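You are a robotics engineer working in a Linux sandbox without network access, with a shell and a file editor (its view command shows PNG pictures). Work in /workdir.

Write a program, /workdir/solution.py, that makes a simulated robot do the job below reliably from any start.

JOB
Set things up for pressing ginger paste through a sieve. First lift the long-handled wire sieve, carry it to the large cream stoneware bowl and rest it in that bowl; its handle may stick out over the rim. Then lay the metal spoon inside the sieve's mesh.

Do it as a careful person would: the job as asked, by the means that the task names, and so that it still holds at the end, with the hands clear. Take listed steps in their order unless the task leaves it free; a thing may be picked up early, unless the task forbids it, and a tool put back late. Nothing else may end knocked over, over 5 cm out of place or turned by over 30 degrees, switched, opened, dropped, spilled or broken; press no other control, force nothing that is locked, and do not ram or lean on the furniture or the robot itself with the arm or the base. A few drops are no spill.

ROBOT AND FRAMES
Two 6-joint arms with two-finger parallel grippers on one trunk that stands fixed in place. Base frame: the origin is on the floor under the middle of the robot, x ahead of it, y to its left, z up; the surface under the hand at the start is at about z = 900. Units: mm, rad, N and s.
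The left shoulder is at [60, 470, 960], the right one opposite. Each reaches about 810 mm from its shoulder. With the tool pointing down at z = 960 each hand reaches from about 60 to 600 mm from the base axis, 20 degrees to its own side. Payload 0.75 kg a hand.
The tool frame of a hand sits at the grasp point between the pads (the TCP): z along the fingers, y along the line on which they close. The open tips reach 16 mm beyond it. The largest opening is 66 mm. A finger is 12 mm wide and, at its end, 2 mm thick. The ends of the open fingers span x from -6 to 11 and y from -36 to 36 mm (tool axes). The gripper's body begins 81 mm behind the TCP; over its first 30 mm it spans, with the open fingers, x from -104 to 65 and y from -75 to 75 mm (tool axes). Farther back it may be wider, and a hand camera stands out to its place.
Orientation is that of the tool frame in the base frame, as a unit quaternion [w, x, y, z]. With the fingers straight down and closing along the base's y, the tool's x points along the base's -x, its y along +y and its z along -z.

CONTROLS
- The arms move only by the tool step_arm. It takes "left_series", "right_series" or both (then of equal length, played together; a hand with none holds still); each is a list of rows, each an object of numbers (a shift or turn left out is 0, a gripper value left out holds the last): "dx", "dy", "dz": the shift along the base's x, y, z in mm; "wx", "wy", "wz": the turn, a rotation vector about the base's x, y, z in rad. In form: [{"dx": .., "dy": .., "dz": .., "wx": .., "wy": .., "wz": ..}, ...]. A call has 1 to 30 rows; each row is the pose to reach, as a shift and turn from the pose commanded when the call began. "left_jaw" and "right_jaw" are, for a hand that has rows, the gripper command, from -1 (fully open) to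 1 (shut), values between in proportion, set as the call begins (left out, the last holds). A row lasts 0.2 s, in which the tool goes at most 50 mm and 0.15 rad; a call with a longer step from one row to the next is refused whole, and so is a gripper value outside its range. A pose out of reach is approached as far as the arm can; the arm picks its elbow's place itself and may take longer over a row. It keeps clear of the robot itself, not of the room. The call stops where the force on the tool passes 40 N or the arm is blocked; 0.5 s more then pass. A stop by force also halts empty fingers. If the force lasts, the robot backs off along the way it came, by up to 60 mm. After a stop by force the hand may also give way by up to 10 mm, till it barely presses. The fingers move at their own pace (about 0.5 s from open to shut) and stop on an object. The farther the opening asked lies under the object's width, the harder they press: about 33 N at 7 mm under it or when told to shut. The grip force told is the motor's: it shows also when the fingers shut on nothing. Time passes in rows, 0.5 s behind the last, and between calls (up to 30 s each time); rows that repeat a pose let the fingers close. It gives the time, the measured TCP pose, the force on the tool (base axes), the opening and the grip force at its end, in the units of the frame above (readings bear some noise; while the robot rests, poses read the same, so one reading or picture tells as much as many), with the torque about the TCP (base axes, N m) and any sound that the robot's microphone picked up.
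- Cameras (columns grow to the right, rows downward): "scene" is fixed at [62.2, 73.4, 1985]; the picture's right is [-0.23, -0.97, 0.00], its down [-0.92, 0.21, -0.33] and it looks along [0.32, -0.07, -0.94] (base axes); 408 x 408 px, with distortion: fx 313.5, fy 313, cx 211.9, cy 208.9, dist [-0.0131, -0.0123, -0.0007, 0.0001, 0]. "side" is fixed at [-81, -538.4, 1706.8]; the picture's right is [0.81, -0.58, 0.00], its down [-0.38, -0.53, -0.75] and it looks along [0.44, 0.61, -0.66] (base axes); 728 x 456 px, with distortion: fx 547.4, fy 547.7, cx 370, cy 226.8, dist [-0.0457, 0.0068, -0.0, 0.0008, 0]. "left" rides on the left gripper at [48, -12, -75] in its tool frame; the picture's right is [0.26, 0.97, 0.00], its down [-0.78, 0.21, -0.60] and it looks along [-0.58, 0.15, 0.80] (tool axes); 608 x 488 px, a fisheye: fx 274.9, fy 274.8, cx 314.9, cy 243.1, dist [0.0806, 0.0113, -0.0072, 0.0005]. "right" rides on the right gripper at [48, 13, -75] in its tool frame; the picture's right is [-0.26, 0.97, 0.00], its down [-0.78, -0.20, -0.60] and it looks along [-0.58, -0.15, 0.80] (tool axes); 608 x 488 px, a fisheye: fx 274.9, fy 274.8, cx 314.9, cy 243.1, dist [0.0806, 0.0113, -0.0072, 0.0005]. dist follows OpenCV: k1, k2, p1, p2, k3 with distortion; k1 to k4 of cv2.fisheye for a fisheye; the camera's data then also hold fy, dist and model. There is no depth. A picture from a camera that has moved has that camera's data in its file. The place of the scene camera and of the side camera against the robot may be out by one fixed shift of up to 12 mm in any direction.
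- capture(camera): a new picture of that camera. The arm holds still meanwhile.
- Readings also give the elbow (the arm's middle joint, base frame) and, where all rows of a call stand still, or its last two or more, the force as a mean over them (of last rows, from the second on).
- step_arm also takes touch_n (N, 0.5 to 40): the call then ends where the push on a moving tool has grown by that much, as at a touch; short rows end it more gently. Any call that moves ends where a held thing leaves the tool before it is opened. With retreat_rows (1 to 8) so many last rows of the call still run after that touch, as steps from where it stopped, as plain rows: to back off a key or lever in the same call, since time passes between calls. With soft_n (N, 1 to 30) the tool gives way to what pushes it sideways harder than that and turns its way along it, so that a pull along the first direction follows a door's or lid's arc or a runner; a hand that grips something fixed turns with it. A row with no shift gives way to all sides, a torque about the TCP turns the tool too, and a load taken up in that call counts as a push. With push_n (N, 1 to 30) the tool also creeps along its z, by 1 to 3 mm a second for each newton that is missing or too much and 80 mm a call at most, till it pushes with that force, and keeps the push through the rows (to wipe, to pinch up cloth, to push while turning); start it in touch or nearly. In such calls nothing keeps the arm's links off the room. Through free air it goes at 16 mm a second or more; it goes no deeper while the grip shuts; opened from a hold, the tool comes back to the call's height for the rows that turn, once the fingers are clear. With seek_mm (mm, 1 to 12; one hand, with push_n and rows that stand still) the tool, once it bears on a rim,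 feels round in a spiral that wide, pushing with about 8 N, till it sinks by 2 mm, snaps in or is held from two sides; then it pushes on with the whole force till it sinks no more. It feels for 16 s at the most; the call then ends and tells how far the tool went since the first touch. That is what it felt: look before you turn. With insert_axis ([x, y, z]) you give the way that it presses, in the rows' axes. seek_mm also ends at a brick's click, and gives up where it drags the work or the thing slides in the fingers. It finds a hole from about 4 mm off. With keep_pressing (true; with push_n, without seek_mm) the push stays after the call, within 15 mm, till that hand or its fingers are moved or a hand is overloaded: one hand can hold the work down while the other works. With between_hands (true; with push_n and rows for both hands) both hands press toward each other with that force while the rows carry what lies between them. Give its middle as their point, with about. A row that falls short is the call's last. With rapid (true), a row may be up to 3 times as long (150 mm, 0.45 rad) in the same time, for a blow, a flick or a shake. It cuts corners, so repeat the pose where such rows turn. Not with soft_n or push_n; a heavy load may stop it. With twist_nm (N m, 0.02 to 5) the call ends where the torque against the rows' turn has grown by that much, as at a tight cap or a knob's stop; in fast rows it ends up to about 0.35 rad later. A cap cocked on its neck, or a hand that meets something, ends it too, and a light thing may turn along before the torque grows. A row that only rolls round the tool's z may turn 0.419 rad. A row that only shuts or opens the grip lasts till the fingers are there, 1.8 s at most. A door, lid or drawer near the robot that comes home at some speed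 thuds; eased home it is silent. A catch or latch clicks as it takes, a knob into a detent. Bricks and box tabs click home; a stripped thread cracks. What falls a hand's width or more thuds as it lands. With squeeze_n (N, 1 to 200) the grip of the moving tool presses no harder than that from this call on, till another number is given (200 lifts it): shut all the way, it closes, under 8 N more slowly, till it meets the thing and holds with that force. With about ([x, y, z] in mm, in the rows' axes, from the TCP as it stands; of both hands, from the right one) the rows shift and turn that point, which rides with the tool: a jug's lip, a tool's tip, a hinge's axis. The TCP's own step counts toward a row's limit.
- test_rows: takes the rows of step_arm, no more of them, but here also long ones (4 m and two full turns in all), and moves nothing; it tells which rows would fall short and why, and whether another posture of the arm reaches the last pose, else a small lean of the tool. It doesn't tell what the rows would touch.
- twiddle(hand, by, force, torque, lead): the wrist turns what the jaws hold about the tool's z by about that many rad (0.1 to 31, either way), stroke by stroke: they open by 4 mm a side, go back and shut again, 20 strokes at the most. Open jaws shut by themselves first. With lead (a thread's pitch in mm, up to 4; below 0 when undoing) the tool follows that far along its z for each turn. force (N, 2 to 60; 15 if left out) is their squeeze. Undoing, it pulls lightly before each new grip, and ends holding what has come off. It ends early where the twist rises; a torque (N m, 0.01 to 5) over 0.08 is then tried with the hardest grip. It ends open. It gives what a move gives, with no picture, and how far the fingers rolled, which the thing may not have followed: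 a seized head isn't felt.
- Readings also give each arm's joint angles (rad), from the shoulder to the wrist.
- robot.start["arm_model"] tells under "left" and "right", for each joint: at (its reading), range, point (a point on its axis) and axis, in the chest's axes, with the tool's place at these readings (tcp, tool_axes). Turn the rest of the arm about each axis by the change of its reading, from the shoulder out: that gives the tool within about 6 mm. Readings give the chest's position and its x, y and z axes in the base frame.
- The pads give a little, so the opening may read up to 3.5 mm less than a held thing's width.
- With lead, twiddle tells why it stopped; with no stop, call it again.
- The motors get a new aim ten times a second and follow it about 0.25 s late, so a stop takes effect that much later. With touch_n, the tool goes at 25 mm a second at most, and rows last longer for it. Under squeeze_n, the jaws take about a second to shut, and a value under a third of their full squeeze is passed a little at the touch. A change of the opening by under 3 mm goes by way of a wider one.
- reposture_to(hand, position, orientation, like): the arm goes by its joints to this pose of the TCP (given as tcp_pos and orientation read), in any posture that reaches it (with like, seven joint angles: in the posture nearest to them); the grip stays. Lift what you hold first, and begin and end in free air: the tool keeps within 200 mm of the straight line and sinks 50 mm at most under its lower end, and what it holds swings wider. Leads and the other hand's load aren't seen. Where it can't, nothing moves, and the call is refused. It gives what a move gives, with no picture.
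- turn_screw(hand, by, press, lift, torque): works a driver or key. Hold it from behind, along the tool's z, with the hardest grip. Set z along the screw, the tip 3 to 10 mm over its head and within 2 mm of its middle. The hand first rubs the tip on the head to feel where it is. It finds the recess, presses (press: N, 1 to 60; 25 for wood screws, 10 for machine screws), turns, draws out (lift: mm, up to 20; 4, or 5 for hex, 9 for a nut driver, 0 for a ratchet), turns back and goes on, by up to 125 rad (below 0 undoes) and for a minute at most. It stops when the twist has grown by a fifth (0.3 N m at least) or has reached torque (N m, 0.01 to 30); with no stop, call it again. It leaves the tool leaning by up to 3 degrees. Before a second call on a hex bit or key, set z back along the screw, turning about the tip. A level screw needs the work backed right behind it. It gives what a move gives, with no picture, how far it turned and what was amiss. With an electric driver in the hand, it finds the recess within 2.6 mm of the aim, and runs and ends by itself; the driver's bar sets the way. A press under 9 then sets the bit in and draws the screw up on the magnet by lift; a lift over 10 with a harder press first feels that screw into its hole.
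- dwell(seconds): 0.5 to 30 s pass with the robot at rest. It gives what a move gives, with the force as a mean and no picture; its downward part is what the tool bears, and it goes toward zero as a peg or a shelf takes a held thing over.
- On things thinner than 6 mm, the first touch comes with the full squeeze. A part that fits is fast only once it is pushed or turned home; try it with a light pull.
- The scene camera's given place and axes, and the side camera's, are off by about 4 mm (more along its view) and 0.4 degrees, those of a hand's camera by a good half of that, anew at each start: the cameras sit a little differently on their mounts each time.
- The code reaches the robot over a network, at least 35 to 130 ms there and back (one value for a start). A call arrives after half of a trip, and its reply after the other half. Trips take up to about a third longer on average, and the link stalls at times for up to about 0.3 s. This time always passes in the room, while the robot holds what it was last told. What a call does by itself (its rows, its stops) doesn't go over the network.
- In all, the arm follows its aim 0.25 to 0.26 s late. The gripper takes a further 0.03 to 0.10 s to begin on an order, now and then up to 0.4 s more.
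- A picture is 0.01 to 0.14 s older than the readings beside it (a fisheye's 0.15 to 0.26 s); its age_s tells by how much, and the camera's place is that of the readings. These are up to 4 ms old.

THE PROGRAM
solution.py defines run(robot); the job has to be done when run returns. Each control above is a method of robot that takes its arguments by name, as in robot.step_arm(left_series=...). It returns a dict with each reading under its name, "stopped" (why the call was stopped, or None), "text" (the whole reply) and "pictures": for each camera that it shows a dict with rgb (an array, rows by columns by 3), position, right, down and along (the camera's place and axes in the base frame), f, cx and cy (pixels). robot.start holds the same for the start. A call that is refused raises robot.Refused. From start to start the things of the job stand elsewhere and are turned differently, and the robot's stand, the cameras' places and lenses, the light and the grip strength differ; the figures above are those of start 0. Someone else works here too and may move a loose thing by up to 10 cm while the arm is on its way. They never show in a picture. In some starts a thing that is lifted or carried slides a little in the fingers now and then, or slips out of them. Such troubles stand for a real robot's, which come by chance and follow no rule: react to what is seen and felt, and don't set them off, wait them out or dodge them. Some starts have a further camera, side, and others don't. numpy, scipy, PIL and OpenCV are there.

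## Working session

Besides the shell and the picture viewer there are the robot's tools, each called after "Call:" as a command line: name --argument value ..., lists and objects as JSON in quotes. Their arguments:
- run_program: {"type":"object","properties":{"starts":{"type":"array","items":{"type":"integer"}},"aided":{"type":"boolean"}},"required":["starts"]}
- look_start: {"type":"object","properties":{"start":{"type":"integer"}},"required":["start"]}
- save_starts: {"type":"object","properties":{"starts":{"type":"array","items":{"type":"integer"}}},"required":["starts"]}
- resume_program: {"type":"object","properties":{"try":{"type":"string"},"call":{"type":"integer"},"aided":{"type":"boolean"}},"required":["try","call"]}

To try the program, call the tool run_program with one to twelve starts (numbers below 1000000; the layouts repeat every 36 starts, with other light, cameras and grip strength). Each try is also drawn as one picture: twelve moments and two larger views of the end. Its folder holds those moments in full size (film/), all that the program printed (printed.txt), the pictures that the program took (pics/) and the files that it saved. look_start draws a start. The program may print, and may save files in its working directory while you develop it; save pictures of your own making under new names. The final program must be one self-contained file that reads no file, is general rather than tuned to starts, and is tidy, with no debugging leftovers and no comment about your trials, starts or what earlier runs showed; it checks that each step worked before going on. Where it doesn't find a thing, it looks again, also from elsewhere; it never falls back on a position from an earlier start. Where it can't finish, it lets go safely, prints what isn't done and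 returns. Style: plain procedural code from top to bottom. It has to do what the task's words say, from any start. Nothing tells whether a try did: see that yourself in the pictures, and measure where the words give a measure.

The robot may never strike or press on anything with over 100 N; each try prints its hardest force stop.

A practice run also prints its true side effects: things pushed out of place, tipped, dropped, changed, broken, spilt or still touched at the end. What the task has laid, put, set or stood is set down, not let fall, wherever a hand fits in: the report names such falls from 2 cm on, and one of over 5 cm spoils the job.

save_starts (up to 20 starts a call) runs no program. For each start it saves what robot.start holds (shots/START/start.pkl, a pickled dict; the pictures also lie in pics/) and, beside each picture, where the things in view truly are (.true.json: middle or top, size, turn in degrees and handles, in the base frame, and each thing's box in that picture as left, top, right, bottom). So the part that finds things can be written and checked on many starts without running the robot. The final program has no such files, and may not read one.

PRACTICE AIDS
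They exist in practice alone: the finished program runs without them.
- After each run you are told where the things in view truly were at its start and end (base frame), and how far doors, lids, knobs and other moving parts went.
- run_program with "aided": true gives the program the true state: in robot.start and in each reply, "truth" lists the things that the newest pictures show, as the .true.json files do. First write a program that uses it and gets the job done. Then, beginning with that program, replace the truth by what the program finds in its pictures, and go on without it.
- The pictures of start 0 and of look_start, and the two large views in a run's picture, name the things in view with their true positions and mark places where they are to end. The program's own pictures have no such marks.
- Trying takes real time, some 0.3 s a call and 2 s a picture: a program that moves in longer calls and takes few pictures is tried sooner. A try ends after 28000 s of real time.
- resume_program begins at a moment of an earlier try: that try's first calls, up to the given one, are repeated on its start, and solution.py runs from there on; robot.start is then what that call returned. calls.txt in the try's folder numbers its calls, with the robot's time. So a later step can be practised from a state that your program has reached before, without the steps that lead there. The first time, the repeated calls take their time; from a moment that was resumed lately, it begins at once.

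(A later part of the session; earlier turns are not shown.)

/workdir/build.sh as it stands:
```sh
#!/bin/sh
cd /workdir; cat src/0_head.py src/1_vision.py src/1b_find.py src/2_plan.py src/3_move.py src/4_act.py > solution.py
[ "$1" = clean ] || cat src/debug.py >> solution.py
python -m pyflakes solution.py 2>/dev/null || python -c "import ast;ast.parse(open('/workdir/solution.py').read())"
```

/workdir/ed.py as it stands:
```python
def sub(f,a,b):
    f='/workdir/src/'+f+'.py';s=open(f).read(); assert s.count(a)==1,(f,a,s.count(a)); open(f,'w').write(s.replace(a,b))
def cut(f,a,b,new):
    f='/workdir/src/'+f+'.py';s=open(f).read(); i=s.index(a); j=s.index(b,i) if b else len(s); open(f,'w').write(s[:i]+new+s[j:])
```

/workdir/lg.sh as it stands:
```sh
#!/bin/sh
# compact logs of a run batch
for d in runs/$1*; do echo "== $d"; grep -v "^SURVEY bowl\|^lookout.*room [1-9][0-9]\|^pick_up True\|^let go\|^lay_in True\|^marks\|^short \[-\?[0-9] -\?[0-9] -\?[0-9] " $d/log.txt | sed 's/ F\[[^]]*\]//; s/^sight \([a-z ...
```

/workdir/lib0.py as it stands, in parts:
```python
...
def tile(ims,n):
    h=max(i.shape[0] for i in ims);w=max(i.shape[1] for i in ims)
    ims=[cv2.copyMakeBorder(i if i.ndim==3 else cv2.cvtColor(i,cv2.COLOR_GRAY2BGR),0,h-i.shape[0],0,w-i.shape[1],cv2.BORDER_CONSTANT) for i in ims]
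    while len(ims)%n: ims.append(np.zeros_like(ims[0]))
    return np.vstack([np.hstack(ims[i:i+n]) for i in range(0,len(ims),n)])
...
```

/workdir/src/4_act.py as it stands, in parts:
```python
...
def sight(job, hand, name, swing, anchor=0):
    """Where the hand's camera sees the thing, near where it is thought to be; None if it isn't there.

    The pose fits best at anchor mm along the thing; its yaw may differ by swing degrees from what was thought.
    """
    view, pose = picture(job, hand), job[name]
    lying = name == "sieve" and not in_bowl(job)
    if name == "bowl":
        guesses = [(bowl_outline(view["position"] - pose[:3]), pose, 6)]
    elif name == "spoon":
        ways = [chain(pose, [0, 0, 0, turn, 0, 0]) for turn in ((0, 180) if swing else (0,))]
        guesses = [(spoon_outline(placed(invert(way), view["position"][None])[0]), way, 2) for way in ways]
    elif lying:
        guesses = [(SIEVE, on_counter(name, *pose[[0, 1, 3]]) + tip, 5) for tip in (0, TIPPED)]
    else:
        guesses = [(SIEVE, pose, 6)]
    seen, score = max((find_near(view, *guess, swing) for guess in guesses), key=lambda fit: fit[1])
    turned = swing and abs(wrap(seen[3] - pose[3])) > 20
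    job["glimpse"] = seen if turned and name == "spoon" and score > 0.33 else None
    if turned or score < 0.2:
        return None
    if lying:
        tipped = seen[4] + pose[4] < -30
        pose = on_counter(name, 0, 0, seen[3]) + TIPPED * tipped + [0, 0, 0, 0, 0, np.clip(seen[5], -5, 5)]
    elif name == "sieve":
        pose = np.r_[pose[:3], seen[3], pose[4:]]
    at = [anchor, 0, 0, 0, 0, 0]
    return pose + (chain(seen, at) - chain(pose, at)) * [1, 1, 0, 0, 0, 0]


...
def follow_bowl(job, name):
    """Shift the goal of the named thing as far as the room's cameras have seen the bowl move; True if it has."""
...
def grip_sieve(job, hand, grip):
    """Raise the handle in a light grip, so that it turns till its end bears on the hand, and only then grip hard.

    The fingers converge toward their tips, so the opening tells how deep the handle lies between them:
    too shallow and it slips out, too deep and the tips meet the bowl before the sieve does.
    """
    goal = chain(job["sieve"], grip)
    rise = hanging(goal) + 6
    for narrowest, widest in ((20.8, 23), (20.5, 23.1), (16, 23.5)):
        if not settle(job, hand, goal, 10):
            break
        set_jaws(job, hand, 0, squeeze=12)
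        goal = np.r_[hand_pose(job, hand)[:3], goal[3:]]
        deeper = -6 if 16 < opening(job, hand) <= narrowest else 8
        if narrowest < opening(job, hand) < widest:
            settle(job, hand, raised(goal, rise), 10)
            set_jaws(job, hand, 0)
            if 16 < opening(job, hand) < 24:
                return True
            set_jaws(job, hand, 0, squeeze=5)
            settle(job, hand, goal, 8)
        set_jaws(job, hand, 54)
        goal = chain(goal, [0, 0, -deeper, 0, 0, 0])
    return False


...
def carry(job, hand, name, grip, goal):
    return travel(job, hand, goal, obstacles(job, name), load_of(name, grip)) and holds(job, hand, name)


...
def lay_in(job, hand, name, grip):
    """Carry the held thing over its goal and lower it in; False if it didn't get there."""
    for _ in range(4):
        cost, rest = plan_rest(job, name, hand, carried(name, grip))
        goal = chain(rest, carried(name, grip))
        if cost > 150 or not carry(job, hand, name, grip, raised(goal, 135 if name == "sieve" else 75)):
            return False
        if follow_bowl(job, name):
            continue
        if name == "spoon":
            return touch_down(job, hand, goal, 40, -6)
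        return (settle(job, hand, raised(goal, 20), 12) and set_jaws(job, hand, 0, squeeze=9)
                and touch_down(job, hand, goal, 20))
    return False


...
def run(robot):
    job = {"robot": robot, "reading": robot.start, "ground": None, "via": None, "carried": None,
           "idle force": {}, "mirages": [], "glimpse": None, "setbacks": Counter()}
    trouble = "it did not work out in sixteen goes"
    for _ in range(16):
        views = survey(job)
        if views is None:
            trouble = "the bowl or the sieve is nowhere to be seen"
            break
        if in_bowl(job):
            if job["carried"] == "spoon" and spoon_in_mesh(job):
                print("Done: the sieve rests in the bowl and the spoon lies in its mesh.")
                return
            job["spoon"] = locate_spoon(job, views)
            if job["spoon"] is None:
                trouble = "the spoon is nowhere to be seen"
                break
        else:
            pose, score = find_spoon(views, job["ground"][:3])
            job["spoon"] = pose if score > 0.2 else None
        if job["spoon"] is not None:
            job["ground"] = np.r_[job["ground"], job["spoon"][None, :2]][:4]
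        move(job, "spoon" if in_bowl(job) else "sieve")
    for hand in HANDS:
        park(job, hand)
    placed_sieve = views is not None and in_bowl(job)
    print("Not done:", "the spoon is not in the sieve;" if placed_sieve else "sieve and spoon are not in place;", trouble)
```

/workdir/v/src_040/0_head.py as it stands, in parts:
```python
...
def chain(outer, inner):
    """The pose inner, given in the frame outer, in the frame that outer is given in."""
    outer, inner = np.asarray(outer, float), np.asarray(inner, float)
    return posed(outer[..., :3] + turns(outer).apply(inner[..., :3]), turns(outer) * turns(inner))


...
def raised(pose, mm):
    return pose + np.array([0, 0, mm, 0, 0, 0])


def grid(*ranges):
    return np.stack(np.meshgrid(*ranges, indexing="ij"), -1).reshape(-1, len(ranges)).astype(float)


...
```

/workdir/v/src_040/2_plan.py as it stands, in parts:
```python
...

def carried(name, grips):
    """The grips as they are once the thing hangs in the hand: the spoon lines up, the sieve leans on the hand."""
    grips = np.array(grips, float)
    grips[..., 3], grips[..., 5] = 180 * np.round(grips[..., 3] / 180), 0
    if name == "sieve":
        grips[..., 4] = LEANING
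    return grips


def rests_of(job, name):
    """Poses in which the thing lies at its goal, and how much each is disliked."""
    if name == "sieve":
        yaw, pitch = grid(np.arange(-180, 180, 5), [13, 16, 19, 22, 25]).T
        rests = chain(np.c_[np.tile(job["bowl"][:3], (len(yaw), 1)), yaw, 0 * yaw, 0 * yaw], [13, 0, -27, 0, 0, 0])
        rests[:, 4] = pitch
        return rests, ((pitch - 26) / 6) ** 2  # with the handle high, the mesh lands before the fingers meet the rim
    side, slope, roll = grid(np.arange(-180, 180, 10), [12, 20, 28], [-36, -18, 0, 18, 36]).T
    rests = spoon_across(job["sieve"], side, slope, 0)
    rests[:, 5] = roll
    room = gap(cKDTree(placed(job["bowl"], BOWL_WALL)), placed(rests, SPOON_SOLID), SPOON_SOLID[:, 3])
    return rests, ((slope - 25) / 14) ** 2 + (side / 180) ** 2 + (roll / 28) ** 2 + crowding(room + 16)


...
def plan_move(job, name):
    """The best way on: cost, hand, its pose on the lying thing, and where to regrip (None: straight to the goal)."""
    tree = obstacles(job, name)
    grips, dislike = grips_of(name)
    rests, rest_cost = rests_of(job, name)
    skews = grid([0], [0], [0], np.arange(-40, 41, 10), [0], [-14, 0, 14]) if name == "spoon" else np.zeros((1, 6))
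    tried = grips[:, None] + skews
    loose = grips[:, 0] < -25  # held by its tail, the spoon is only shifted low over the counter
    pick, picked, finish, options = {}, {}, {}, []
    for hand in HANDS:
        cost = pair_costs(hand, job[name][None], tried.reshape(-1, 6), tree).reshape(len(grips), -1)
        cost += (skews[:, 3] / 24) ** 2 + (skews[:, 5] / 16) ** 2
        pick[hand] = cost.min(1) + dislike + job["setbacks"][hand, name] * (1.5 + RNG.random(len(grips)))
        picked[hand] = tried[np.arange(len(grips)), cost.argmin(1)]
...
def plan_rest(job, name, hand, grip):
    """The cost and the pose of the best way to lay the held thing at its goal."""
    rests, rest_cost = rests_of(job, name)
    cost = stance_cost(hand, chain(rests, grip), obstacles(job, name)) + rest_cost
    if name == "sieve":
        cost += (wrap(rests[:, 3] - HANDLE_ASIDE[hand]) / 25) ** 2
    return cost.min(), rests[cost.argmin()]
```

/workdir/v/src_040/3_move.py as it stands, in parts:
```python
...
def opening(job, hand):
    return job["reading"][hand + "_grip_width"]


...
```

```bash
cd /workdir; cat > e_tmp.py <<'E'
from ed import *
cut('2_plan','def carried(','    side, slope, roll = grid(','''def carried(name, grips, width=22):
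    """The grips as they are once the thing hangs in the hand: the spoon lines up, the sieve leans on the hand.

    The fingers converge toward their tips, so their opening tells how deep the sieve's handle lies between them.
    """
    grips = np.array(grips, float)
    grips[..., 3], grips[..., 5] = 180 * np.round(grips[..., 3] / 180), 0
    if name == "sieve":
        grips[...] = [108, 0, -11, 180, 43.5, 0] + (min(width, 23) - 22) * np.array([0, 0, 5.5, 0, 3, 0])
    return grips


def rests_of(job, name, grip):
    """Poses in which the thing, carried in that grip, lies at its goal, and how much each is disliked."""
    if name == "sieve":
        yaw, pitch = grid(np.arange(-180, 180, 5), np.arange(13, 38, 3)).T
        rests = chain(np.c_[np.tile(job["bowl"][:3], (len(yaw), 1)), yaw, 0 * yaw, 0 * yaw], [16, 0, -27, 0, 0, 0])
        rests[:, 4] = pitch
        drop = job["bowl"][2] + 15 - chain(rests, grip)[:, 2]  # what the mesh has yet to go when the fingers meet the rim
        return rests, (drop / 14) ** 2 + 1000 * (drop > 40)
''')
sub('2_plan','''    rests, rest_cost = rests_of(job, name)
    skews''','''    rests, rest_cost = rests_of(job, name, carried(name, grips[0]))
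    skews''')
sub('2_plan','''    rests, rest_cost = rests_of(job, name)
    cost = stance''','''    rests, rest_cost = rests_of(job, name, grip)
    cost = stance''')
cut('4_act','''        cost, rest = plan_rest(job, name, hand, carried(name, grip))
        goal''','''        if name == "spoon":
            return touch_down''','''        felt = carried(name, grip, opening(job, hand))
        cost, rest = plan_rest(job, name, hand, felt)
        goal = chain(rest, felt)
        if cost > 150 or not carry(job, hand, name, grip, raised(goal, 135 if name == "sieve" else 75)):
            return False
        slid = abs(carried(name, grip, opening(job, hand))[2] - felt[2]) > 3
        if follow_bowl(job, name) or slid:
            continue
''')
cut('4_act','''    The fingers converge toward their tips, so the opening tells how deep the handle''','''    goal = chain(job["sieve"], grip)''','''    A handle that lies too shallow slips out; with one too deep, the fingertips meet the bowl before the sieve does.
    """
''')
sub('4_act','((20.8, 23), (20.5, 23.1), (16, 23.5))','((21.1, 23), (20.7, 23.1), (16, 23.5))')
sub('4_act','''        deeper = -6 if 16 < opening(job, hand) <= narrowest else 8
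''','''        deeper = np.clip(6 * (opening(job, hand) - 22.1), -7, 8) if opening(job, hand) > 16 else 8
''')
sub('4_act','''sixteen goes"
    for _ in range(16):''','''twenty goes"
    for _ in range(20):''')
E
python e_tmp.py; ./build.sh; cat t_plan2.py; export OMP_NUM_THREADS=1; (timeout 560 python t_plan2.py "range(0,36,2)" > /tmp/o0 &  timeout 560 python t_plan2.py "range(1,36,2)" > /tmp/o1; wait); cat /tmp/o0 /tmp/o1 | tr -s ' ' | cut -c1-220 | head -8
```

```text
from t_plan import *
from multiprocessing import Pool
def one(s):
    C,tr=clutter(s);b,sv,sp=things(tr);t0=time.time()
    job=dict(clutter=C,bowl=b,sieve=sv,spoon=sp,setbacks=Counter());out=['%2d D=%.0f'%(s,apart(b,SHOULDER['right']))]
    job['ground']=np.array([chain(sv,[-60,0,0,0,0,0])[:2],chain(sv,[150,0,0,0,0,0])[:2],b[:2],sp[:2]])
    for name in('sieve','spoon'):
        for k in range(3):
            c,hand,g,via=plan_move(job,name)
            tree=surroundings(job,'sieve') if name=='spoon' else surroundings(job)
            room=clearance(hand,chain(job[name],g)[None],tree)[0]
            G=carried(name,g)
            if via is None:
                _,rest=plan_rest(job,name,hand,G);h=chain(rest,G)
                out.append('   %s %.1f %s s%.0f y%.0f t%.0f room %.0f -> rest %s hand %s room %.0f'%(name,c,hand,g[0],g[3],g[4],room,(chain(invert(job['sieve']),rest) if name=='spoon' else rest)[3:6],h[2:],clearance(hand,h[None],tree)[0]))
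                job[name]=rest
                if name=='sieve': job[name][2]=997;job[name][4]=17
                break
            out.append('   %s %.1f %s s%.0f y%.0f t%.0f room %.0f -> VIA %s'%(name,c,hand,g[0],g[3],g[4],room,via[[0,1,3]]));job[name]=via
    out[0]+=' %.1fs'%(time.time()-t0)
    return '\n'.join(out)
for l in Pool(2).map(one,eval(sys.argv[1])): print(l)
 0 D=685 47.8s
 sieve 1.0 right s116 y180 t19 room 32 -> rest [-135. 25. 0.] hand [1034. 45. 18. 0.] room 26
 spoon 4.6 right s10 y0 t40 room 38 -> VIA [ 361. -120. -62.]
 spoon 0.8 left s10 y0 t36 room 34 -> rest [170. -28. 4.] hand [993. 33. -9. -0.] room 35
 2 D=707 59.0s
 sieve 2.0 right s116 y180 t22 room 33 -> rest [-140. 22. 0.] hand [1028. 40. 21. 0.] room 21
 spoon 10.7 right s10 y0 t24 room 29 -> VIA [ 421. -121. -58.]
 spoon 5.7 left s-12 y-20 t32 room 15 -> rest [160. -20. 7.] hand [1005. 17. -4. 0.] room 33
```

```bash
cd /workdir; cat /tmp/o0 /tmp/o1 | python -c "
import sys,re
o={}
for l in sys.stdin:
    p=l.split()
    if p[1].startswith('D='): k=int(p[0]); o[k]=p[1]
    else:
        m=re.search(r'rest \[([^]]*)\]',l); o[k]+=' | '+p[0][:2]+' '+p[1]+p[2][0]+(' VIA' if 'VIA' in l else (' p'+m[1].split()[1] if p[0]=='sieve' else ''))
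for k in sorted(o): print(k,o[k])"
```

```text
0 D=685 | si 1.0r p25. | sp 4.6r VIA | sp 0.8l
1 D=638 | si 0.4r p28. | sp 4.4r
2 D=707 | si 2.0r p22. | sp 10.7r VIA | sp 5.7l
3 D=871 | si 3.1r VIA | si 0.3l p31. | sp 2.0l
4 D=661 | si 0.4r p25. | sp 4.4r
5 D=638 | si 0.4r p28. | sp 3.7r
6 D=626 | si 0.4r p28. | sp 4.2r
7 D=657 | si 0.4r p25. | sp 5.5r
8 D=685 | si 0.9r p22. | sp 5.3r VIA | sp 0.8l
9 D=596 | si 0.4r p28. | sp 2.2r
10 D=725 | si 3.9r p19. | sp 5.3r VIA | sp 0.6l
11 D=679 | si 0.8r p25. | sp 7.4r VIA | sp 3.6l
12 D=684 | si 0.9r p25. | sp 4.3r VIA | sp 0.9l
13 D=659 | si 0.4r p25. | sp 4.6r VIA | sp 1.4l
14 D=707 | si 2.0r p22. | sp 15.6r VIA | sp 4.5l
15 D=714 | si 2.3r p22. | sp 11.5r VIA | sp 6.5r VIA | sp 1.2l
16 D=638 | si 0.4r p28. | sp 5.1r
17 D=596 | si 0.4r p28. | sp 2.7r
18 D=717 | si 2.6r p19. | sp 5.2r VIA | sp 1.2l
19 D=730 | si 4.2r p19. | sp 2.4l
20 D=638 | si 0.4r p28. | sp 4.7r
21 D=596 | si 0.4r p28. | sp 2.2r
22 D=725 | si 3.9r p19. | sp 7.6r VIA | sp 4.9r VIA | sp 0.5l
23 D=611 | si 0.4r p28. | sp 2.3r
24 D=725 | si 3.9r p19. | sp 4.2r VIA | sp 0.6l
25 D=647 | si 0.4r p25. | sp 4.3r
26 D=674 | si 0.6r p25. | sp 9.4r VIA | sp 6.0r
27 D=638 | si 0.4r p28. | sp 4.6r
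28 D=793 | si 3.4r VIA | si 0.3l p31. | sp 13.9r VIA | sp 6.7r VIA | sp 2.4l
29 D=702 | si 1.7r p22. | sp 4.9r VIA | sp 1.3l
30 D=627 | si 0.4r p28. | sp 3.4r
31 D=638 | si 0.4r p28. | sp 5.3r
32 D=691 | si 1.1r p22. | sp 3.4r VIA | sp 0.7l
33 D=713 | si 2.3r p22. | sp 3.3r VIA | sp 0.5l
34 D=629 | si 0.4r p28. | sp 3.1r
35 D=806 | si 3.1r VIA | si 0.3l p31. | sp 2.1l
```

```bash
cd /workdir; ./build.sh
```

```text
(no output)
```

Call:
run_program --starts '[1018,1027,1032]' --aided true

```text
start 1018: the program ran to its end; ended at 315 s after 160 calls; force stops 0; side effects: sieve was let fall 2 cm into its place; picture: runs/045_start1018/film.png
truly, at the start (base frame, mm): sieve middle [350.0, -130.0, 946.0], turned -90.0 degrees; stoneware mixing bowl middle [400.0, 170.0, 962.0], turned -90.0 degrees; spoon middle [509.0, -68.0, 909.0], turned 110.0 degrees; batter tub lid middle [423.0, -435.0, 1105.0], turned -90.0 degrees; batter tub middle [423.0, -435.0, 1003.0], turned -90.0 degrees; spare tub lid middle [577.0, -609.0, 1107.0], turned -90.0 degrees; spare tub middle [577.0, -612.0, 1004.0], turned -90.0 degrees; yellow citrus reamer middle [524.0, -237.0, 1030.0], turned -90.0 degrees; juicer cup middle [516.0, -236.0, 961.0], turned -90.0 degrees; steel milk jug middle [619.0, -286.0, 947.0], turned -150.0 degrees
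truly, at the end (base frame, mm): sieve middle [331.0, 114.0, 990.0], turned -141.0 degrees; stoneware mixing bowl middle [400.0, 170.0, 962.0], turned -90.0 degrees; spoon middle [348.0, 145.0, 985.0], turned 27.0 degrees; batter tub lid middle [423.0, -435.0, 1105.0], turned -90.0 degrees; batter tub middle [423.0, -435.0, 1003.0], turned -90.0 degrees; spare tub lid middle [577.0, -609.0, 1107.0], turned -90.0 degrees; spare tub middle [577.0, -612.0, 1004.0], turned -90.0 degrees; yellow citrus reamer middle [524.0, -237.0, 1030.0], turned -90.0 degrees; juicer cup middle [516.0, -236.0, 961.0], turned -90.0 degrees
truly, parts that move: hand soap pump slides from 0 (shut) to 12 (open) mm: -0 at the start, -0 to -0 on the way, -0 at the end; front lid clip turns from 0 (shut) to 110 (open) degrees: 0 at the start, 0 to 0 on the way, 0 at the end; left lid clip turns from 0 (shut) to 110 (open) degrees: 0 at the start, 0 to 0 on the way, 0 at the end
Done: the sieve rests in the bowl and the spoon lies in its mesh.

start 1027: the program ran to its end; ended at 373 s after 210 calls; force stops 0; side effects: spoon was let fall 2 cm into its place; picture: runs/045_start1027/film.png
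truly, at the start (base frame, mm): sieve middle [350.0, -130.0, 946.0], turned -90.0 degrees; stoneware mixing bowl middle [362.0, 195.0, 962.0], turned 90.0 degrees; spoon middle [567.0, 47.0, 909.0], turned -90.0 degrees; batter tub lid middle [423.0, -435.0, 1105.0], turned -90.0 degrees; batter tub middle [423.0, -435.0, 1003.0], turned -90.0 degrees; spare tub lid middle [577.0, -609.0, 1107.0], turned -90.0 degrees; spare tub middle [577.0, -612.0, 1004.0], turned -90.0 degrees; yellow citrus reamer middle [524.0, -237.0, 1030.0], turned -90.0 degrees; juicer cup middle [516.0, -236.0, 961.0], turned -90.0 degrees; steel milk jug middle [619.0, -286.0, 947.0], turned -150.0 degrees
truly, at the end (base frame, mm): sieve middle [343.0, 317.0, 991.0], turned 129.0 degrees; stoneware mixing bowl middle [397.0, 245.0, 962.0], turned 91.0 degrees; spoon middle [376.0, 297.0, 984.0], turned -81.0 degrees; batter tub lid middle [423.0, -435.0, 1105.0], turned -90.0 degrees; batter tub middle [423.0, -435.0, 1003.0], turned -90.0 degrees; spare tub lid middle [577.0, -609.0, 1107.0], turned -90.0 degrees; spare tub middle [577.0, -612.0, 1004.0], turned -90.0 degrees; yellow citrus reamer middle [524.0, -237.0, 1030.0], turned -90.0 degrees
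truly, parts that move: hand soap pump slides from 0 (shut) to 12 (open) mm: -0 at the start, -0 to -0 on the way, -0 at the end; front lid clip turns from 0 (shut) to 110 (open) degrees: 0 at the start, 0 to 0 on the way, 0 at the end; left lid clip turns from 0 (shut) to 110 (open) degrees: 0 at the start, 0 to 0 on the way, 0 at the end
Done: the sieve rests in the bowl and the spoon lies in its mesh.

start 1032: the program ran to its end; ended at 446 s after 248 calls; force stops 0; side effects: none; picture: runs/045_start1032/film.png
truly, at the start (base frame, mm): sieve middle [350.0, -130.0, 946.0], turned -90.0 degrees; stoneware mixing bowl middle [400.0, 170.0, 962.0], turned -90.0 degrees; spoon middle [516.0, -69.0, 909.0], turned 60.0 degrees; batter tub lid middle [423.0, -435.0, 1105.0], turned -90.0 degrees; batter tub middle [423.0, -435.0, 1003.0], turned -90.0 degrees; spare tub lid middle [577.0, -609.0, 1107.0], turned -90.0 degrees; spare tub middle [577.0, -612.0, 1004.0], turned -90.0 degrees; yellow citrus reamer middle [524.0, -237.0, 1030.0], turned -90.0 degrees; juicer cup middle [516.0, -236.0, 961.0], turned -90.0 degrees; steel milk jug middle [619.0, -286.0, 947.0], turned -150.0 degrees
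truly, at the end (base frame, mm): sieve middle [342.0, 317.0, 991.0], turned 129.0 degrees; stoneware mixing bowl middle [397.0, 245.0, 962.0], turned -90.0 degrees; spoon middle [360.0, 293.0, 985.0], turned -51.0 degrees; batter tub lid middle [423.0, -435.0, 1105.0], turned -90.0 degrees; batter tub middle [423.0, -435.0, 1003.0], turned -90.0 degrees; spare tub lid middle [577.0, -609.0, 1107.0], turned -90.0 degrees; spare tub middle [577.0, -612.0, 1004.0], turned -90.0 degrees; yellow citrus reamer middle [524.0, -237.0, 1030.0], turned -90.0 degrees
truly, parts that move: hand soap pump slides from 0 (shut) to 12 (open) mm: -0 at the start, -0 to -0 on the way, -0 at the end; front lid clip turns from 0 (shut) to 110 (open) degrees: 0 at the start, 0 to 0 on the way, 0 at the end; left lid clip turns from 0 (shut) to 110 (open) degrees: 0 at the start, 0 to 0 on the way, 0 at the end
Done: the sieve rests in the bowl and the spoon lies in its mesh.
```

```bash
cd /workdir; ./lg.sh 045 | grep -v "^short\|^route"
```

```text
== runs/045_start1018
SURVEY spoon 0.29 [21 -64 7 -0]
PLAN sieve cost 3.3 right [116 0 -7 180 25 0] via None
rest cost 7.6 [385 157 998 -135 19 0] hand [310 82 1023 45 24 0]
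  see bowl 0.68 err [0 -9 -6 0 -0 -3] pic 15
  see sieve 0.50 err [-8 -0 0 2 -0 -1] pic 18
  see sieve 0.47 err [-7 7 0 3 -1 -1] pic 25
light t50 r [348 -176 956 92 31 1] w21.5 g10
sq200 in hand [108 0 -7 -177 46 1] sieve [985 -91 15 1] t55 r [348 -175 1006 92 31 1] w22.9 g31
rest cost 5.1 [388 151 998 -140 19 0] hand [308 84 1027 40 27 0]
follow False 0.63 | 0.48 held [105 8 -11 -177 45 -2] pic 38
touch True t73 r [309 84 1038 40 28 0] w23.2 g10 dz 11
SURVEY spoon 0.29 [-9 -17 -176 -0]
PLAN spoon cost 4.0 left [-12 0 16 10 40 14] via None
rest cost 0.7 [341 119 986 40 -44 0] hand [343 121 1005 40 -4 0]
  see sieve 0.35 err [1 7 1 1 -5 -6] pic 61
  see spoon 0.56 err [-0 9 0 0 2 -4] pic 64
SURVEY spoon 0.29 [-7 -22 -175 -0]
PLAN spoon cost 5.3 right [10 0 16 190 24 14] via [349 -87 900 -87 0 0]
  see spoon 0.51 err [2 -11 -1 -0 0 -5] pic 76
  see spoon 0.49 err [6 -14 -3 -1 -2 1] pic 81
touch True t176 r [511 -72 922 -60 23 16] w41.8 g0 dz 6
shut t182 r [513 -72 917 -60 24 17] w5.5 g30
touch True t201 r [362 -89 920 93 25 14] w5.8 g31 dz 4
SURVEY spoon 0.47 [-5 -16 4 -0]
PLAN spoon cost 0.7 left [10 0 16 0 32 0] via None
rest cost 0.4 [341 120 986 40 -44 0] hand [355 132 990 40 -12 0]
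  see sieve 0.35 err [2 8 3 2 -4 -5] pic 114
  see spoon 0.43 err [-0 10 -1 -1 2 -4] pic 119
  see spoon 0.48 err [-2 8 -2 0 -2 -2] pic 126
touch True t261 l [359 -84 912 -79 33 0] w42.0 g0 dz -4
shut t265 l [356 -86 912 -80 33 0] w3.8 g31
rest cost 0.4 [345 142 985 29 -43 0] hand [361 151 990 29 -11 0]
follow False 0.55 | 0.45 held [4 12 10 32 22 -58] pic 141
touch True t289 l [360 152 995 30 -11 -0] w3.5 g31 dz 5
in mesh 0.61 sieve 0.31 pic 158
END sieve [385 161 996 -140 17 4] spoon [348 145 976 27 -52 51] bowl [400 170]
== runs/045_start1027
SURVEY spoon 0.54 [-2 5 -1 -0]
PLAN sieve cost 4.9 right [116 0 -7 180 19 0] via None
rest cost 9.2 [345 183 998 -125 19 0] hand [285 97 1023 55 24 -0]
  see bowl 0.67 err [-3 -11 -0 1 -1 -0] pic 16
  see sieve 0.43 err [-4 2 0 1 -3 -4] pic 19
  see sieve 0.42 err [0 5 0 1 -3 -2] pic 25
light t52 r [350 -175 958 90 25 2] w21.3 g10
sq200 in hand [108 -0 -11 180 43 2] sieve [998 -90 17 0] t57 r [351 -174 1019 90 25 2] w20.5 g32
rest cost 13.8 [350 171 998 -125 19 0] hand [288 83 1015 55 20 0]
follow True 0.73 | 0.44 held [108 5 -16 175 38 8] pic 40
rest cost 485165268.1 [379 214 998 -115 13 0] hand [333 114 1001 65 25 0]
lay_in False t68 r [277 53 1147 53 31 3] w20.0 g30
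SURVEY spoon 0.54 [-2 4 -1 -0]
PLAN sieve cost 5.3 right [116 0 -7 180 25 0] via [476 -24 980 174 -6 0]
  see sieve 0.41 err [-1 3 0 0 -3 -3] pic 66
  see sieve 0.41 err [6 15 0 -1 -2 2] pic 70
  see sieve 0.38 err [4 11 0 -0 -2 2] pic 75
light t141 r [353 -181 958 91 31 -2] w20.8 g10
light t150 r [352 -186 964 91 31 -2] w22.4 g10
sq200 in hand [109 2 -6 176 46 4] sieve [989 -89 15 5] t154 r [352 -186 1012 92 31 -3] w21.9 g31
SURVEY spoon 0.30 [136 -90 121 -0]
PLAN sieve cost 0.3 left [116 0 -7 180 22 0] via None
rest cost 0.2 [381 259 998 125 31 0] hand [324 340 1044 -55 12 0]
  see bowl 0.51 err [6 -7 -1 -1 -2 -4] pic 113
  see sieve 0.44 err [-0 -8 0 -2 0 2] pic 116
  see sieve 0.47 err [11 -7 0 -1 -1 -1] pic 120
  see sieve 0.43 err [10 -6 0 -1 -1 -2] pic 123
light t222 l [374 0 960 -7 29 2] w21.9 g10
sq200 in hand [102 2 -5 171 44 9] sieve [986 178 16 4] t228 l [375 -0 1009 -6 28 2] w23.0 g32
rest cost 0.2 [393 251 998 125 28 0] hand [337 331 1044 -55 18 0]
follow False 0.74 | 0.64 held [102 3 1 175 51 3] pic 137
touch True t251 l [340 330 1051 -55 19 0] w24.3 g11 dz 7
SURVEY spoon 0.54 [-2 4 -1 -0]
PLAN spoon cost 9.4 left [-12 0 16 20 48 -14] via None
rest cost 2.2 [370 318 985 -78 -42 -18] hand [375 318 1004 -64 4 -13]
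  see sieve 0.34 err [-2 -14 -5 -3 -4 -5] pic 161
  see spoon 0.43 err [2 -14 0 -2 7 4] pic 165
  see spoon 0.40 err [5 -28 -0 -0 3 0] pic 171
  see spoon 0.34 err [5 -24 0 -0 3 1] pic 176
touch True t320 l [572 36 927 -74 50 -11] w41.0 g0 dz 11
shut t324 l [574 37 924 -73 50 -12] w3.8 g33
rest cost 2.3 [372 296 985 -77 -42 -18] hand [378 296 1004 -64 4 -13]
follow False 0.66 | 0.76 held [4 6 -7 48 -32 -112] pic 189
touch True t347 l [376 297 1002 -64 5 -12] w0.3 g34 dz -2
in mesh 0.67 sieve 0.43 pic 208
END sieve [390 263 997 130 17 4] spoon [376 297 975 -81 -50 48] bowl [397 245]
== runs/045_start1032
SURVEY spoon 0.68 [2 10 -2 -0]
PLAN sieve cost 4.2 right [116 0 -7 180 22 0] via None
rest cost 8.8 [391 164 998 -130 19 0] hand [323 83 1023 50 24 0]
  see bowl 0.66 err [-4 -10 -1 -1 -3 -0] pic 15
  see sieve 0.46 err [-3 3 0 -0 -3 -2] pic 18
  see sieve 0.42 err [2 10 0 -0 -2 2] pic 24
light t51 r [350 -171 955 90 28 -1] w20.7 g10
light t59 r [350 -177 963 90 28 -2] w22.4 g10
sq200 in hand [109 1 -8 175 45 5] sieve [992 -90 17 5] t64 r [351 -176 1017 90 28 -2] w21.8 g33
rest cost 7.2 [386 148 998 -130 22 0] hand [319 68 1027 50 21 0]
follow True 0.60 | 0.42 held [110 4 -9 -178 43 -2] pic 44
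rest cost 485165251.3 [380 218 998 -120 13 0] hand [326 124 1011 60 30 -0]
lay_in False t74 r [304 34 1160 48 32 4] w21.8 g32
SURVEY spoon 0.74 [1 8 -2 -0]
PLAN sieve cost 5.0 right [116 0 -7 180 25 0] via [467 6 980 177 -6 0]
  see sieve 0.41 err [-4 1 0 0 -3 -2] pic 69
  see sieve 0.43 err [2 9 0 -0 -3 -2] pic 75
light t142 r [352 -163 958 89 31 2] w21.1 g10
light t151 r [354 -167 962 89 31 2] w22.1 g10
sq200 in hand [112 2 -3 171 45 10] sieve [987 -88 14 4] t156 r [353 -167 1011 89 31 2] w22.8 g33
SURVEY spoon 0.46 [10 10 0 -0]
PLAN sieve cost 0.3 left [116 0 -7 180 22 0] via None
rest cost 0.2 [389 264 998 125 31 0] hand [333 344 1044 -55 12 0]
  see bowl 0.47 err [-1 5 -2 -2 -0 -0] pic 115
  see sieve 0.45 err [8 -3 -0 -1 -2 -5] pic 120
  see sieve 0.44 err [13 -5 -0 -2 -3 -6] pic 124
light t225 l [350 22 939 -0 43 -2] w22.1 g9
sq200 in hand [102 -1 -9 175 45 6] sieve [992 179 2 5] t229 l [351 22 987 -1 43 -1] w21.8 g32
rest cost 0.1 [387 264 998 125 31 0] hand [330 344 1043 -55 12 0]
follow False 0.63 | 0.32 held [104 -2 -10 175 43 5] pic 138
touch True t254 l [333 344 1042 -55 13 0] w22.1 g11 dz -1
SURVEY spoon 0.71 [1 8 -2 -0]
PLAN spoon cost 4.2 right [20 0 16 0 24 0] via [401 -28 900 -15 0 0]
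  see spoon 0.52 err [-4 -3 -1 -0 3 -3] pic 163
  see spoon 0.42 err [3 2 -1 -2 5 -1] pic 169
touch True t316 r [531 -48 920 58 25 -0] w42.2 g0 dz 4
shut t320 r [528 -43 919 59 25 -0] w5.8 g33
touch True t334 r [424 -39 918 -16 25 2] w5.1 g33 dz 2
SURVEY spoon 0.68 [4 4 3 2]
PLAN spoon cost 0.6 left [10 0 16 0 32 0] via None
rest cost 0.3 [357 305 986 -52 -44 0] hand [368 290 990 -52 -12 0]
  see sieve 0.31 err [-2 5 -1 -1 1 -1] pic 201
  see spoon 0.38 err [5 1 -2 1 5 -16] pic 205
  see spoon 0.36 err [3 0 -2 -0 4 -18] pic 209
touch True t386 l [411 -38 918 -6 33 -1] w42.5 g2 dz 2
shut t391 l [413 -37 918 -6 33 -1] w3.7 g33
rest cost 0.3 [355 305 986 -51 -44 0] hand [367 290 990 -51 -12 0]
follow False 0.61 | 0.33 held [7 13 10 25 24 -49] pic 224
touch True t416 l [366 290 996 -51 -11 0] w3.4 g33 dz 6
in mesh 0.53 sieve 0.35 pic 246
END sieve [388 262 996 129 17 1] spoon [360 293 976 -51 -54 52] bowl [397 245]
```

```bash
cd /workdir; for f in runs/03[4789]*/log.txt runs/04[15]*/log.txt; do awk -v f=$f '/^PLAN/{n=0} /^light/{if(n==0) printf "%s:%s ", $3, $(NF-4); n++}' $f; done; echo; sed -i "s/^CAMS = .*/CAMS = ('scene',)/" src/debug.py; ./build.sh; grep -n "^CAMS" solution.py
```

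```text
r:w22.2 r:w22.7 r:w22.8 r:w22.2 l:w23.8 r:w23.0 r:w22.0 r:w22.8 r:w22.2 l:w21.6 r:w23.0 r:w23.0 l:w20.7 r:w22.2 r:w22.1 l:w21.9 r:w22.5 r:w22.1 l:w22.1 r:w22.0 r:w21.4 r:w21.5 r:w21.3 r:w20.8 l:w21.9 r:w20.7 r:w21.1 l:w22.1 
1174:CAMS = ('scene',)
```

Call:
run_program --starts '[1017,1028,1034,1043]' --aided true

```text
start 1017: the program ran to its end; ended at 180 s after 79 calls; force stops 0; side effects: sieve was dragged, not carried; picture: runs/046_start1017/film.png
truly, at the start (base frame, mm): sieve middle [350.0, -280.0, 946.0], turned -90.0 degrees; stoneware mixing bowl middle [400.0, 20.0, 962.0], turned -90.0 degrees; spoon middle [588.0, -164.0, 909.0], turned 179.0 degrees; batter tub lid middle [423.0, -585.0, 1105.0], turned -90.0 degrees; yellow citrus reamer middle [524.0, -387.0, 1030.0], turned -90.0 degrees; juicer cup middle [516.0, -386.0, 961.0], turned -90.0 degrees; batter tub middle [423.0, -585.0, 1003.0], turned -90.0 degrees; gold jar lid middle [644.0, -303.0, 1022.0], turned -70.0 degrees; hand soap pump middle [675.0, -236.0, 1091.0], slid to -0.0 (shut 0.0, open 12.0); ginger paste jar middle [644.0, -303.0, 962.0], turned -70.0 degrees
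truly, at the end (base frame, mm): sieve middle [411.0, -297.0, 946.0], turned -90.0 degrees; stoneware mixing bowl middle [400.0, 20.0, 962.0], turned -90.0 degrees; spoon middle [588.0, -164.0, 909.0], turned 179.0 degrees; batter tub lid middle [423.0, -585.0, 1105.0], turned -90.0 degrees; batter tub middle [423.0, -585.0, 1003.0], turned -90.0 degrees; yellow citrus reamer middle [524.0, -387.0, 1030.0], turned -90.0 degrees; juicer cup middle [516.0, -386.0, 961.0], turned -90.0 degrees; spare tub lid middle [577.0, -759.0, 1107.0], turned -90.0 degrees; gold jar lid middle [644.0, -303.0, 1022.0], turned -70.0 degrees
truly, parts that move: hand soap pump slides from 0 (shut) to 12 (open) mm: -0 at the start, -0 to -0 on the way, -0 at the end; front lid clip turns from 0 (shut) to 110 (open) degrees: 0 at the start, 0 to 0 on the way, 0 at the end; left lid clip turns from 0 (shut) to 110 (open) degrees: 0 at the start, 0 to 0 on the way, 0 at the end
Not done: sieve and spoon are not in place; it did not work out in twenty goes

start 1028: the program ran to its end; ended at 189 s after 102 calls; force stops 0; side effects: none; picture: runs/046_start1028/film.png
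truly, at the start (base frame, mm): sieve middle [350.0, -230.0, 946.0], turned -90.0 degrees; stoneware mixing bowl middle [400.0, 70.0, 962.0], turned -90.0 degrees; spoon middle [579.0, -65.0, 909.0], turned -93.0 degrees; batter tub lid middle [423.0, -535.0, 1105.0], turned -90.0 degrees; yellow citrus reamer middle [524.0, -337.0, 1030.0], turned -90.0 degrees; juicer cup middle [516.0, -336.0, 961.0], turned -90.0 degrees; batter tub middle [423.0, -535.0, 1003.0], turned -90.0 degrees; gold jar lid middle [644.0, -253.0, 1022.0], turned -70.0 degrees; hand soap pump middle [675.0, -186.0, 1091.0], slid to -0.0 (shut 0.0, open 12.0); ginger paste jar middle [644.0, -253.0, 962.0], turned -70.0 degrees; steel milk jug middle [619.0, -386.0, 947.0], turned -150.0 degrees; front lid clip middle [738.0, -266.0, 1100.0], turned to 0.0 degrees (shut 0.0, open 110.0)
truly, at the end (base frame, mm): sieve middle [318.0, 45.0, 990.0], turned -159.0 degrees; stoneware mixing bowl middle [399.0, 71.0, 962.0], turned -93.0 degrees; spoon middle [402.0, 105.0, 965.0], turned -151.0 degrees; batter tub lid middle [423.0, -535.0, 1105.0], turned -90.0 degrees; batter tub middle [423.0, -535.0, 1003.0], turned -90.0 degrees; yellow citrus reamer middle [524.0, -337.0, 1030.0], turned -90.0 degrees; spare tub lid middle [577.0, -709.0, 1107.0], turned -90.0 degrees; juicer cup middle [516.0, -336.0, 961.0], turned -90.0 degrees
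truly, parts that move: hand soap pump slides from 0 (shut) to 12 (open) mm: -0 at the start, -0 to -0 on the way, -0 at the end; front lid clip turns from 0 (shut) to 110 (open) degrees: 0 at the start, 0 to 0 on the way, 0 at the end; left lid clip turns from 0 (shut) to 110 (open) degrees: 0 at the start, 0 to 0 on the way, 0 at the end
Done: the sieve rests in the bowl and the spoon lies in its mesh.

start 1034: the program ran to its end; ended at 305 s after 153 calls; force stops 0; side effects: none; picture: runs/046_start1034/film.png
truly, at the start (base frame, mm): sieve middle [400.0, -230.0, 946.0], turned -90.0 degrees; stoneware mixing bowl middle [427.0, 95.0, 962.0], turned 179.0 degrees; spoon middle [580.0, -130.0, 909.0], turned 0.0 degrees; yellow citrus reamer middle [574.0, -337.0, 1030.0], turned -90.0 degrees; batter tub lid middle [473.0, -535.0, 1105.0], turned -90.0 degrees; juicer cup middle [566.0, -337.0, 961.0], turned -90.0 degrees; batter tub middle [473.0, -535.0, 1003.0], turned -90.0 degrees
truly, at the end (base frame, mm): sieve middle [349.0, 50.0, 990.0], turned -148.0 degrees; stoneware mixing bowl middle [426.0, 93.0, 962.0], turned -179.0 degrees; spoon middle [426.0, 117.0, 964.0], turned -122.0 degrees; batter tub lid middle [473.0, -535.0, 1105.0], turned -90.0 degrees; batter tub middle [473.0, -535.0, 1003.0], turned -90.0 degrees; yellow citrus reamer middle [574.0, -337.0, 1030.0], turned -90.0 degrees; spare tub lid middle [627.0, -709.0, 1107.0], turned -90.0 degrees; juicer cup middle [566.0, -337.0, 961.0], turned -90.0 degrees
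truly, parts that move: hand soap pump slides from 0 (shut) to 12 (open) mm: -0 at the start, -0 to -0 on the way, -0 at the end; front lid clip turns from 0 (shut) to 110 (open) degrees: 0 at the start, 0 to 0 on the way, 0 at the end; left lid clip turns from 0 (shut) to 110 (open) degrees: 0 at the start, 0 to 0 on the way, 0 at the end
Done: the sieve rests in the bowl and the spoon lies in its mesh.

start 1043: the program ran to its end; ended at 381 s after 207 calls; force stops 1, the hardest at 40 N; side effects: none; picture: runs/046_start1043/film.png
truly, at the start (base frame, mm): sieve middle [400.0, -80.0, 946.0], turned -90.0 degrees; stoneware mixing bowl middle [418.0, 252.0, 962.0], turned -84.0 degrees; spoon middle [580.0, 20.0, 909.0], turned 0.0 degrees; batter tub lid middle [473.0, -385.0, 1105.0], turned -90.0 degrees; batter tub middle [473.0, -385.0, 1003.0], turned -90.0 degrees; spare tub lid middle [627.0, -559.0, 1107.0], turned -90.0 degrees; spare tub middle [627.0, -562.0, 1004.0], turned -90.0 degrees; yellow citrus reamer middle [574.0, -187.0, 1030.0], turned -90.0 degrees; juicer cup middle [566.0, -186.0, 961.0], turned -90.0 degrees
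truly, at the end (base frame, mm): sieve middle [366.0, 326.0, 990.0], turned 126.0 degrees; stoneware mixing bowl middle [418.0, 253.0, 962.0], turned -83.0 degrees; spoon middle [385.0, 303.0, 985.0], turned -53.0 degrees; batter tub lid middle [473.0, -384.0, 1105.0], turned -90.0 degrees; batter tub middle [473.0, -384.0, 1003.0], turned -90.0 degrees; spare tub lid middle [627.0, -559.0, 1107.0], turned -90.0 degrees; spare tub middle [627.0, -562.0, 1004.0], turned -90.0 degrees
truly, parts that move: hand soap pump slides from 0 (shut) to 12 (open) mm: -0 at the start, -0 to -0 on the way, -0 at the end; front lid clip turns from 0 (shut) to 110 (open) degrees: 0 at the start, 0 to 0 on the way, 0 at the end; right lid clip turns from 0 (shut) to 110 (open) degrees: 0 at the start, 0 to 0 on the way, 0 at the end; left lid clip turns from 0 (shut) to 110 (open) degrees: 0 at the start, 0 to 0 on the way, 0 at the end
Done: the sieve rests in the bowl and the spoon lies in its mesh.
```

```bash
cd /workdir; ./lg.sh 046 | grep -v "^short\|^route\|^rest\|^light\|^shut"
```

```text
== runs/046_start1017
SURVEY spoon 0.31 [-0 20 2 -0]
PLAN sieve cost 1.2 right [116 0 -7 180 13 0] via None
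  see bowl 0.58 err [-2 6 0 -0 -0 2] pic 13
  see sieve 0.49 err [4 10 0 -2 -3 -3] pic 16
  see sieve 0.32 err [5 8 -0 -1 -2 -1] pic 20
SURVEY spoon 0.35 [1 20 2 -0]
PLAN sieve cost 144.6 right [116 0 -7 180 16 0] via None
SURVEY spoon 0.34 [1 20 2 -0]
PLAN sieve cost 147.1 right [116 0 -7 180 13 0] via None
SURVEY spoon 0.35 [1 20 2 -0]
PLAN sieve cost 149.1 right [116 0 -7 180 28 0] via None
SURVEY spoon 0.35 [1 20 2 -0]
PLAN sieve cost 146.8 right [116 0 -7 180 22 0] via None
SURVEY spoon 0.34 [1 20 2 -0]
PLAN sieve cost 144.9 right [116 0 -7 180 13 0] via None
SURVEY spoon 0.34 [1 20 2 -0]
PLAN sieve cost 150.8 right [116 0 -7 180 28 0] via None
SURVEY spoon 0.35 [1 20 2 -0]
PLAN sieve cost 149.7 right [116 0 -7 180 13 0] via None
SURVEY spoon 0.34 [1 20 2 -0]
PLAN sieve cost 145.0 right [116 0 -7 180 7 0] via None
SURVEY spoon 0.34 [1 20 2 -0]
PLAN sieve cost 145.8 right [116 0 -7 180 16 0] via None
SURVEY spoon 0.35 [1 20 2 -0]
PLAN sieve cost 143.6 right [116 0 -7 180 7 0] via None
SURVEY spoon 0.34 [1 20 2 -0]
PLAN sieve cost 141.5 right [116 0 -7 180 16 0] via None
SURVEY spoon 0.34 [1 20 2 -0]
PLAN sieve cost 144.1 right [116 0 -7 180 13 0] via None
SURVEY spoon 0.35 [1 20 2 -0]
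PLAN sieve cost 146.4 right [116 0 -7 180 13 0] via None
SURVEY spoon 0.34 [1 20 2 -0]
PLAN sieve cost 151.5 right [116 0 -7 180 7 0] via None
SURVEY spoon 0.34 [1 20 2 -0]
PLAN sieve cost 152.2 right [116 0 -7 180 22 0] via None
SURVEY spoon 0.35 [1 20 1 -0]
PLAN sieve cost 145.5 right [116 0 -7 180 7 0] via None
SURVEY spoon 0.33 [1 20 2 -0]
PLAN sieve cost 143.8 right [116 0 -7 180 13 0] via None
SURVEY spoon 0.34 [1 20 2 -0]
PLAN sieve cost 147.1 right [116 0 -7 180 7 0] via None
SURVEY spoon 0.35 [1 20 2 -0]
PLAN sieve cost 146.8 right [116 0 -7 180 13 0] via None
END sieve [411 -235 980 -90 -6 -0] spoon [588 -164 900 179 0 0] bowl [400 20]
== runs/046_start1028
SURVEY spoon 0.43 [16 -8 2 -0]
PLAN sieve cost 0.6 right [116 0 -7 180 25 0] via None
  see bowl 0.60 err [-9 -3 -5 1 -2 0] pic 14
  see sieve 0.45 err [-1 9 0 -0 -5 -1] pic 17
  see sieve 0.43 err [4 17 0 -0 -6 0] pic 21
sq200 in hand [100 2 -5 179 47 0] sieve [992 -90 15 -0] t53 r [355 -268 1014 89 31 -0] w21.9 g28
follow False 0.71 held [101 1 -12 -178 42 -1] pic 39
touch True t76 r [282 30 1041 20 16 0] w22.2 g10 dz 2
SURVEY spoon 0.43 [16 -9 2 -0]
PLAN spoon cost 5.1 right [-12 0 16 170 32 -14] via None
  see sieve 0.26 err [-2 -0 -5 -1 1 -4] pic 62
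  see spoon 0.51 err [5 6 0 -1 1 4] pic 67
  see spoon 0.41 err [3 -1 -2 -2 -0 1] pic 71
touch True t136 r [584 -53 926 79 33 -14] w41.9 g0 dz 10
follow False 0.75 held [-25 8 -8 -176 10 108] pic 83
touch True t160 r [419 100 977 37 45 -0] w1.4 g29 dz -4
in mesh 0.46 sieve 0.39 pic 100
END sieve [384 74 996 -158 17 5] spoon [402 105 956 -151 -20 20] bowl [399 71]
== runs/046_start1034
SURVEY spoon 0.44 [8 2 0 -0]
PLAN sieve cost 0.9 right [116 0 -7 180 25 0] via None
  see bowl 0.65 err [-1 -0 5 -2 2 0] pic 15
  see sieve 0.47 err [1 -1 0 -1 2 -2] pic 18
  see sieve 0.47 err [1 4 0 -1 1 -1] pic 22
sq200 in hand [110 -2 -12 178 43 2] sieve [994 -90 12 -0] t48 r [399 -278 1005 88 31 1] w22.0 g33
follow False 0.72 held [111 -4 -8 179 46 -1] pic 35
touch True t74 r [326 38 1039 30 20 1] w22.4 g11 dz 5
SURVEY spoon 0.41 [8 2 0 -0]
PLAN spoon cost 7.4 right [-12 0 16 0 52 0] via None
  see sieve 0.38 err [4 -1 1 -3 -0 -2] pic 58
  see spoon 0.41 err [4 1 -0 -1 4 -1] pic 61
  see spoon 0.23 err [-2 18 -3 5 -1 -10] pic 68
SURVEY spoon 0.35 [7 4 4 2]
PLAN spoon cost 10.2 right [0 0 16 0 40 14] via [427 -164 900 149 0 0]
  see spoon 0.46 err [5 3 1 1 8 -14] pic 78
  see spoon 0.39 err [6 3 -0 0 4 -21] pic 82
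touch True t173 r [624 -77 924 -3 40 14] w41.8 g0 dz 8
touch True t195 r [426 -164 914 149 40 14] w1.1 g33 dz -2
SURVEY spoon 0.48 [-2 1 4 2]
PLAN spoon cost 4.1 right [-12 0 16 180 32 0] via None
  see sieve 0.40 err [1 5 -3 0 1 -5] pic 111
  see spoon 0.54 err [10 1 1 -0 -1 -14] pic 116
  see spoon 0.41 err [6 1 -0 0 -2 -17] pic 120
touch True t251 r [452 -178 921 -39 33 1] w41.4 g0 dz 5
follow False 0.74 held [-25 1 18 167 28 29] pic 134
touch True t276 r [427 136 978 62 50 -0] w7.6 g33 dz -4
in mesh 0.51 sieve 0.42 pic 151
END sieve [407 90 996 -147 17 4] spoon [426 117 955 -122 -22 21] bowl [426 93]
== runs/046_start1043
SURVEY spoon 0.49 [-3 10 0 -0]
PLAN sieve cost 3.4 right [116 0 -7 180 25 0] via [409 -37 980 174 -6 0]
  see sieve 0.41 err [-0 -11 0 1 4 -2] pic 13
  see sieve 0.30 err [-18 6 0 13 -9 3] pic 18
SURVEY spoon 0.43 [-4 16 -4 -0]
PLAN sieve cost 99.1 right [116 0 -7 180 19 0] via [411 11 980 -179 -6 0]
  see sieve 0.44 err [-3 -7 0 3 4 3] pic 29
SURVEY spoon 0.43 [-4 16 -4 -0]
PLAN sieve cost 97.4 right [116 0 -7 180 16 0] via [420 -13 980 179 -6 0]
  see sieve 0.42 err [-2 -9 0 2 5 2] pic 41
  see sieve 0.36 err [-11 -1 0 4 -4 -1] pic 48
STOP t114 r [473 -155 963 93 23 3] w53.6 g0 goal [471 -156 954 93 22 4] (right hand): the force on the tool passed its limit at 40
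pick_up False t114 r [473 -155 963 93 23 3] w53.6 g0
SURVEY spoon 0.44 [-3 10 0 -0]
PLAN sieve cost 85.0 right [116 0 -7 180 10 0] via [417 -41 980 175 -6 0]
  see sieve 0.40 err [5 -9 0 0 3 -4] pic 74
  see sieve 0.44 err [-1 -1 0 1 3 -0] pic 81
sq200 in hand [112 1 -13 -179 41 -1] sieve [1003 -90 24 3] t169 r [473 -162 1038 93 17 -4] w22.0 g20
SURVEY spoon 0.50 [-3 10 0 -0]
PLAN sieve cost 0.3 left [116 0 -7 180 22 0] via None
  see bowl 0.45 err [-3 1 10 -1 0 -1] pic 118
  see sieve 0.41 err [5 -2 0 0 -2 -1] pic 121
  see sieve 0.39 err [10 -3 0 -1 -3 -3] pic 125
sq200 in hand [103 0 -5 173 43 9] sieve [985 175 16 3] t241 l [319 -40 1008 -8 28 4] w22.8 g20
follow False 0.80 held [104 0 -1 175 49 6] pic 137
touch True t273 l [353 345 1034 -55 19 1] w24.4 g8 dz -9
SURVEY spoon 0.48 [-3 10 1 -0]
PLAN spoon cost 1.8 left [0 0 16 -10 44 0] via None
  see sieve 0.28 err [-1 -0 4 0 -2 -3] pic 164
  see spoon 0.38 err [1 -3 1 -0 5 -2] pic 167
  see spoon 0.35 err [9 -2 -1 -0 5 -1] pic 173
touch True t324 l [590 16 919 -8 46 -2] w42.0 g1 dz 3
follow False 0.72 held [5 10 10 44 31 -62] pic 187
touch True t352 l [386 300 997 -53 1 0] w3.6 g20 dz -1
in mesh 0.54 sieve 0.46 pic 205
END sieve [410 270 996 127 17 4] spoon [385 303 976 -53 -54 52] bowl [418 253]
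```

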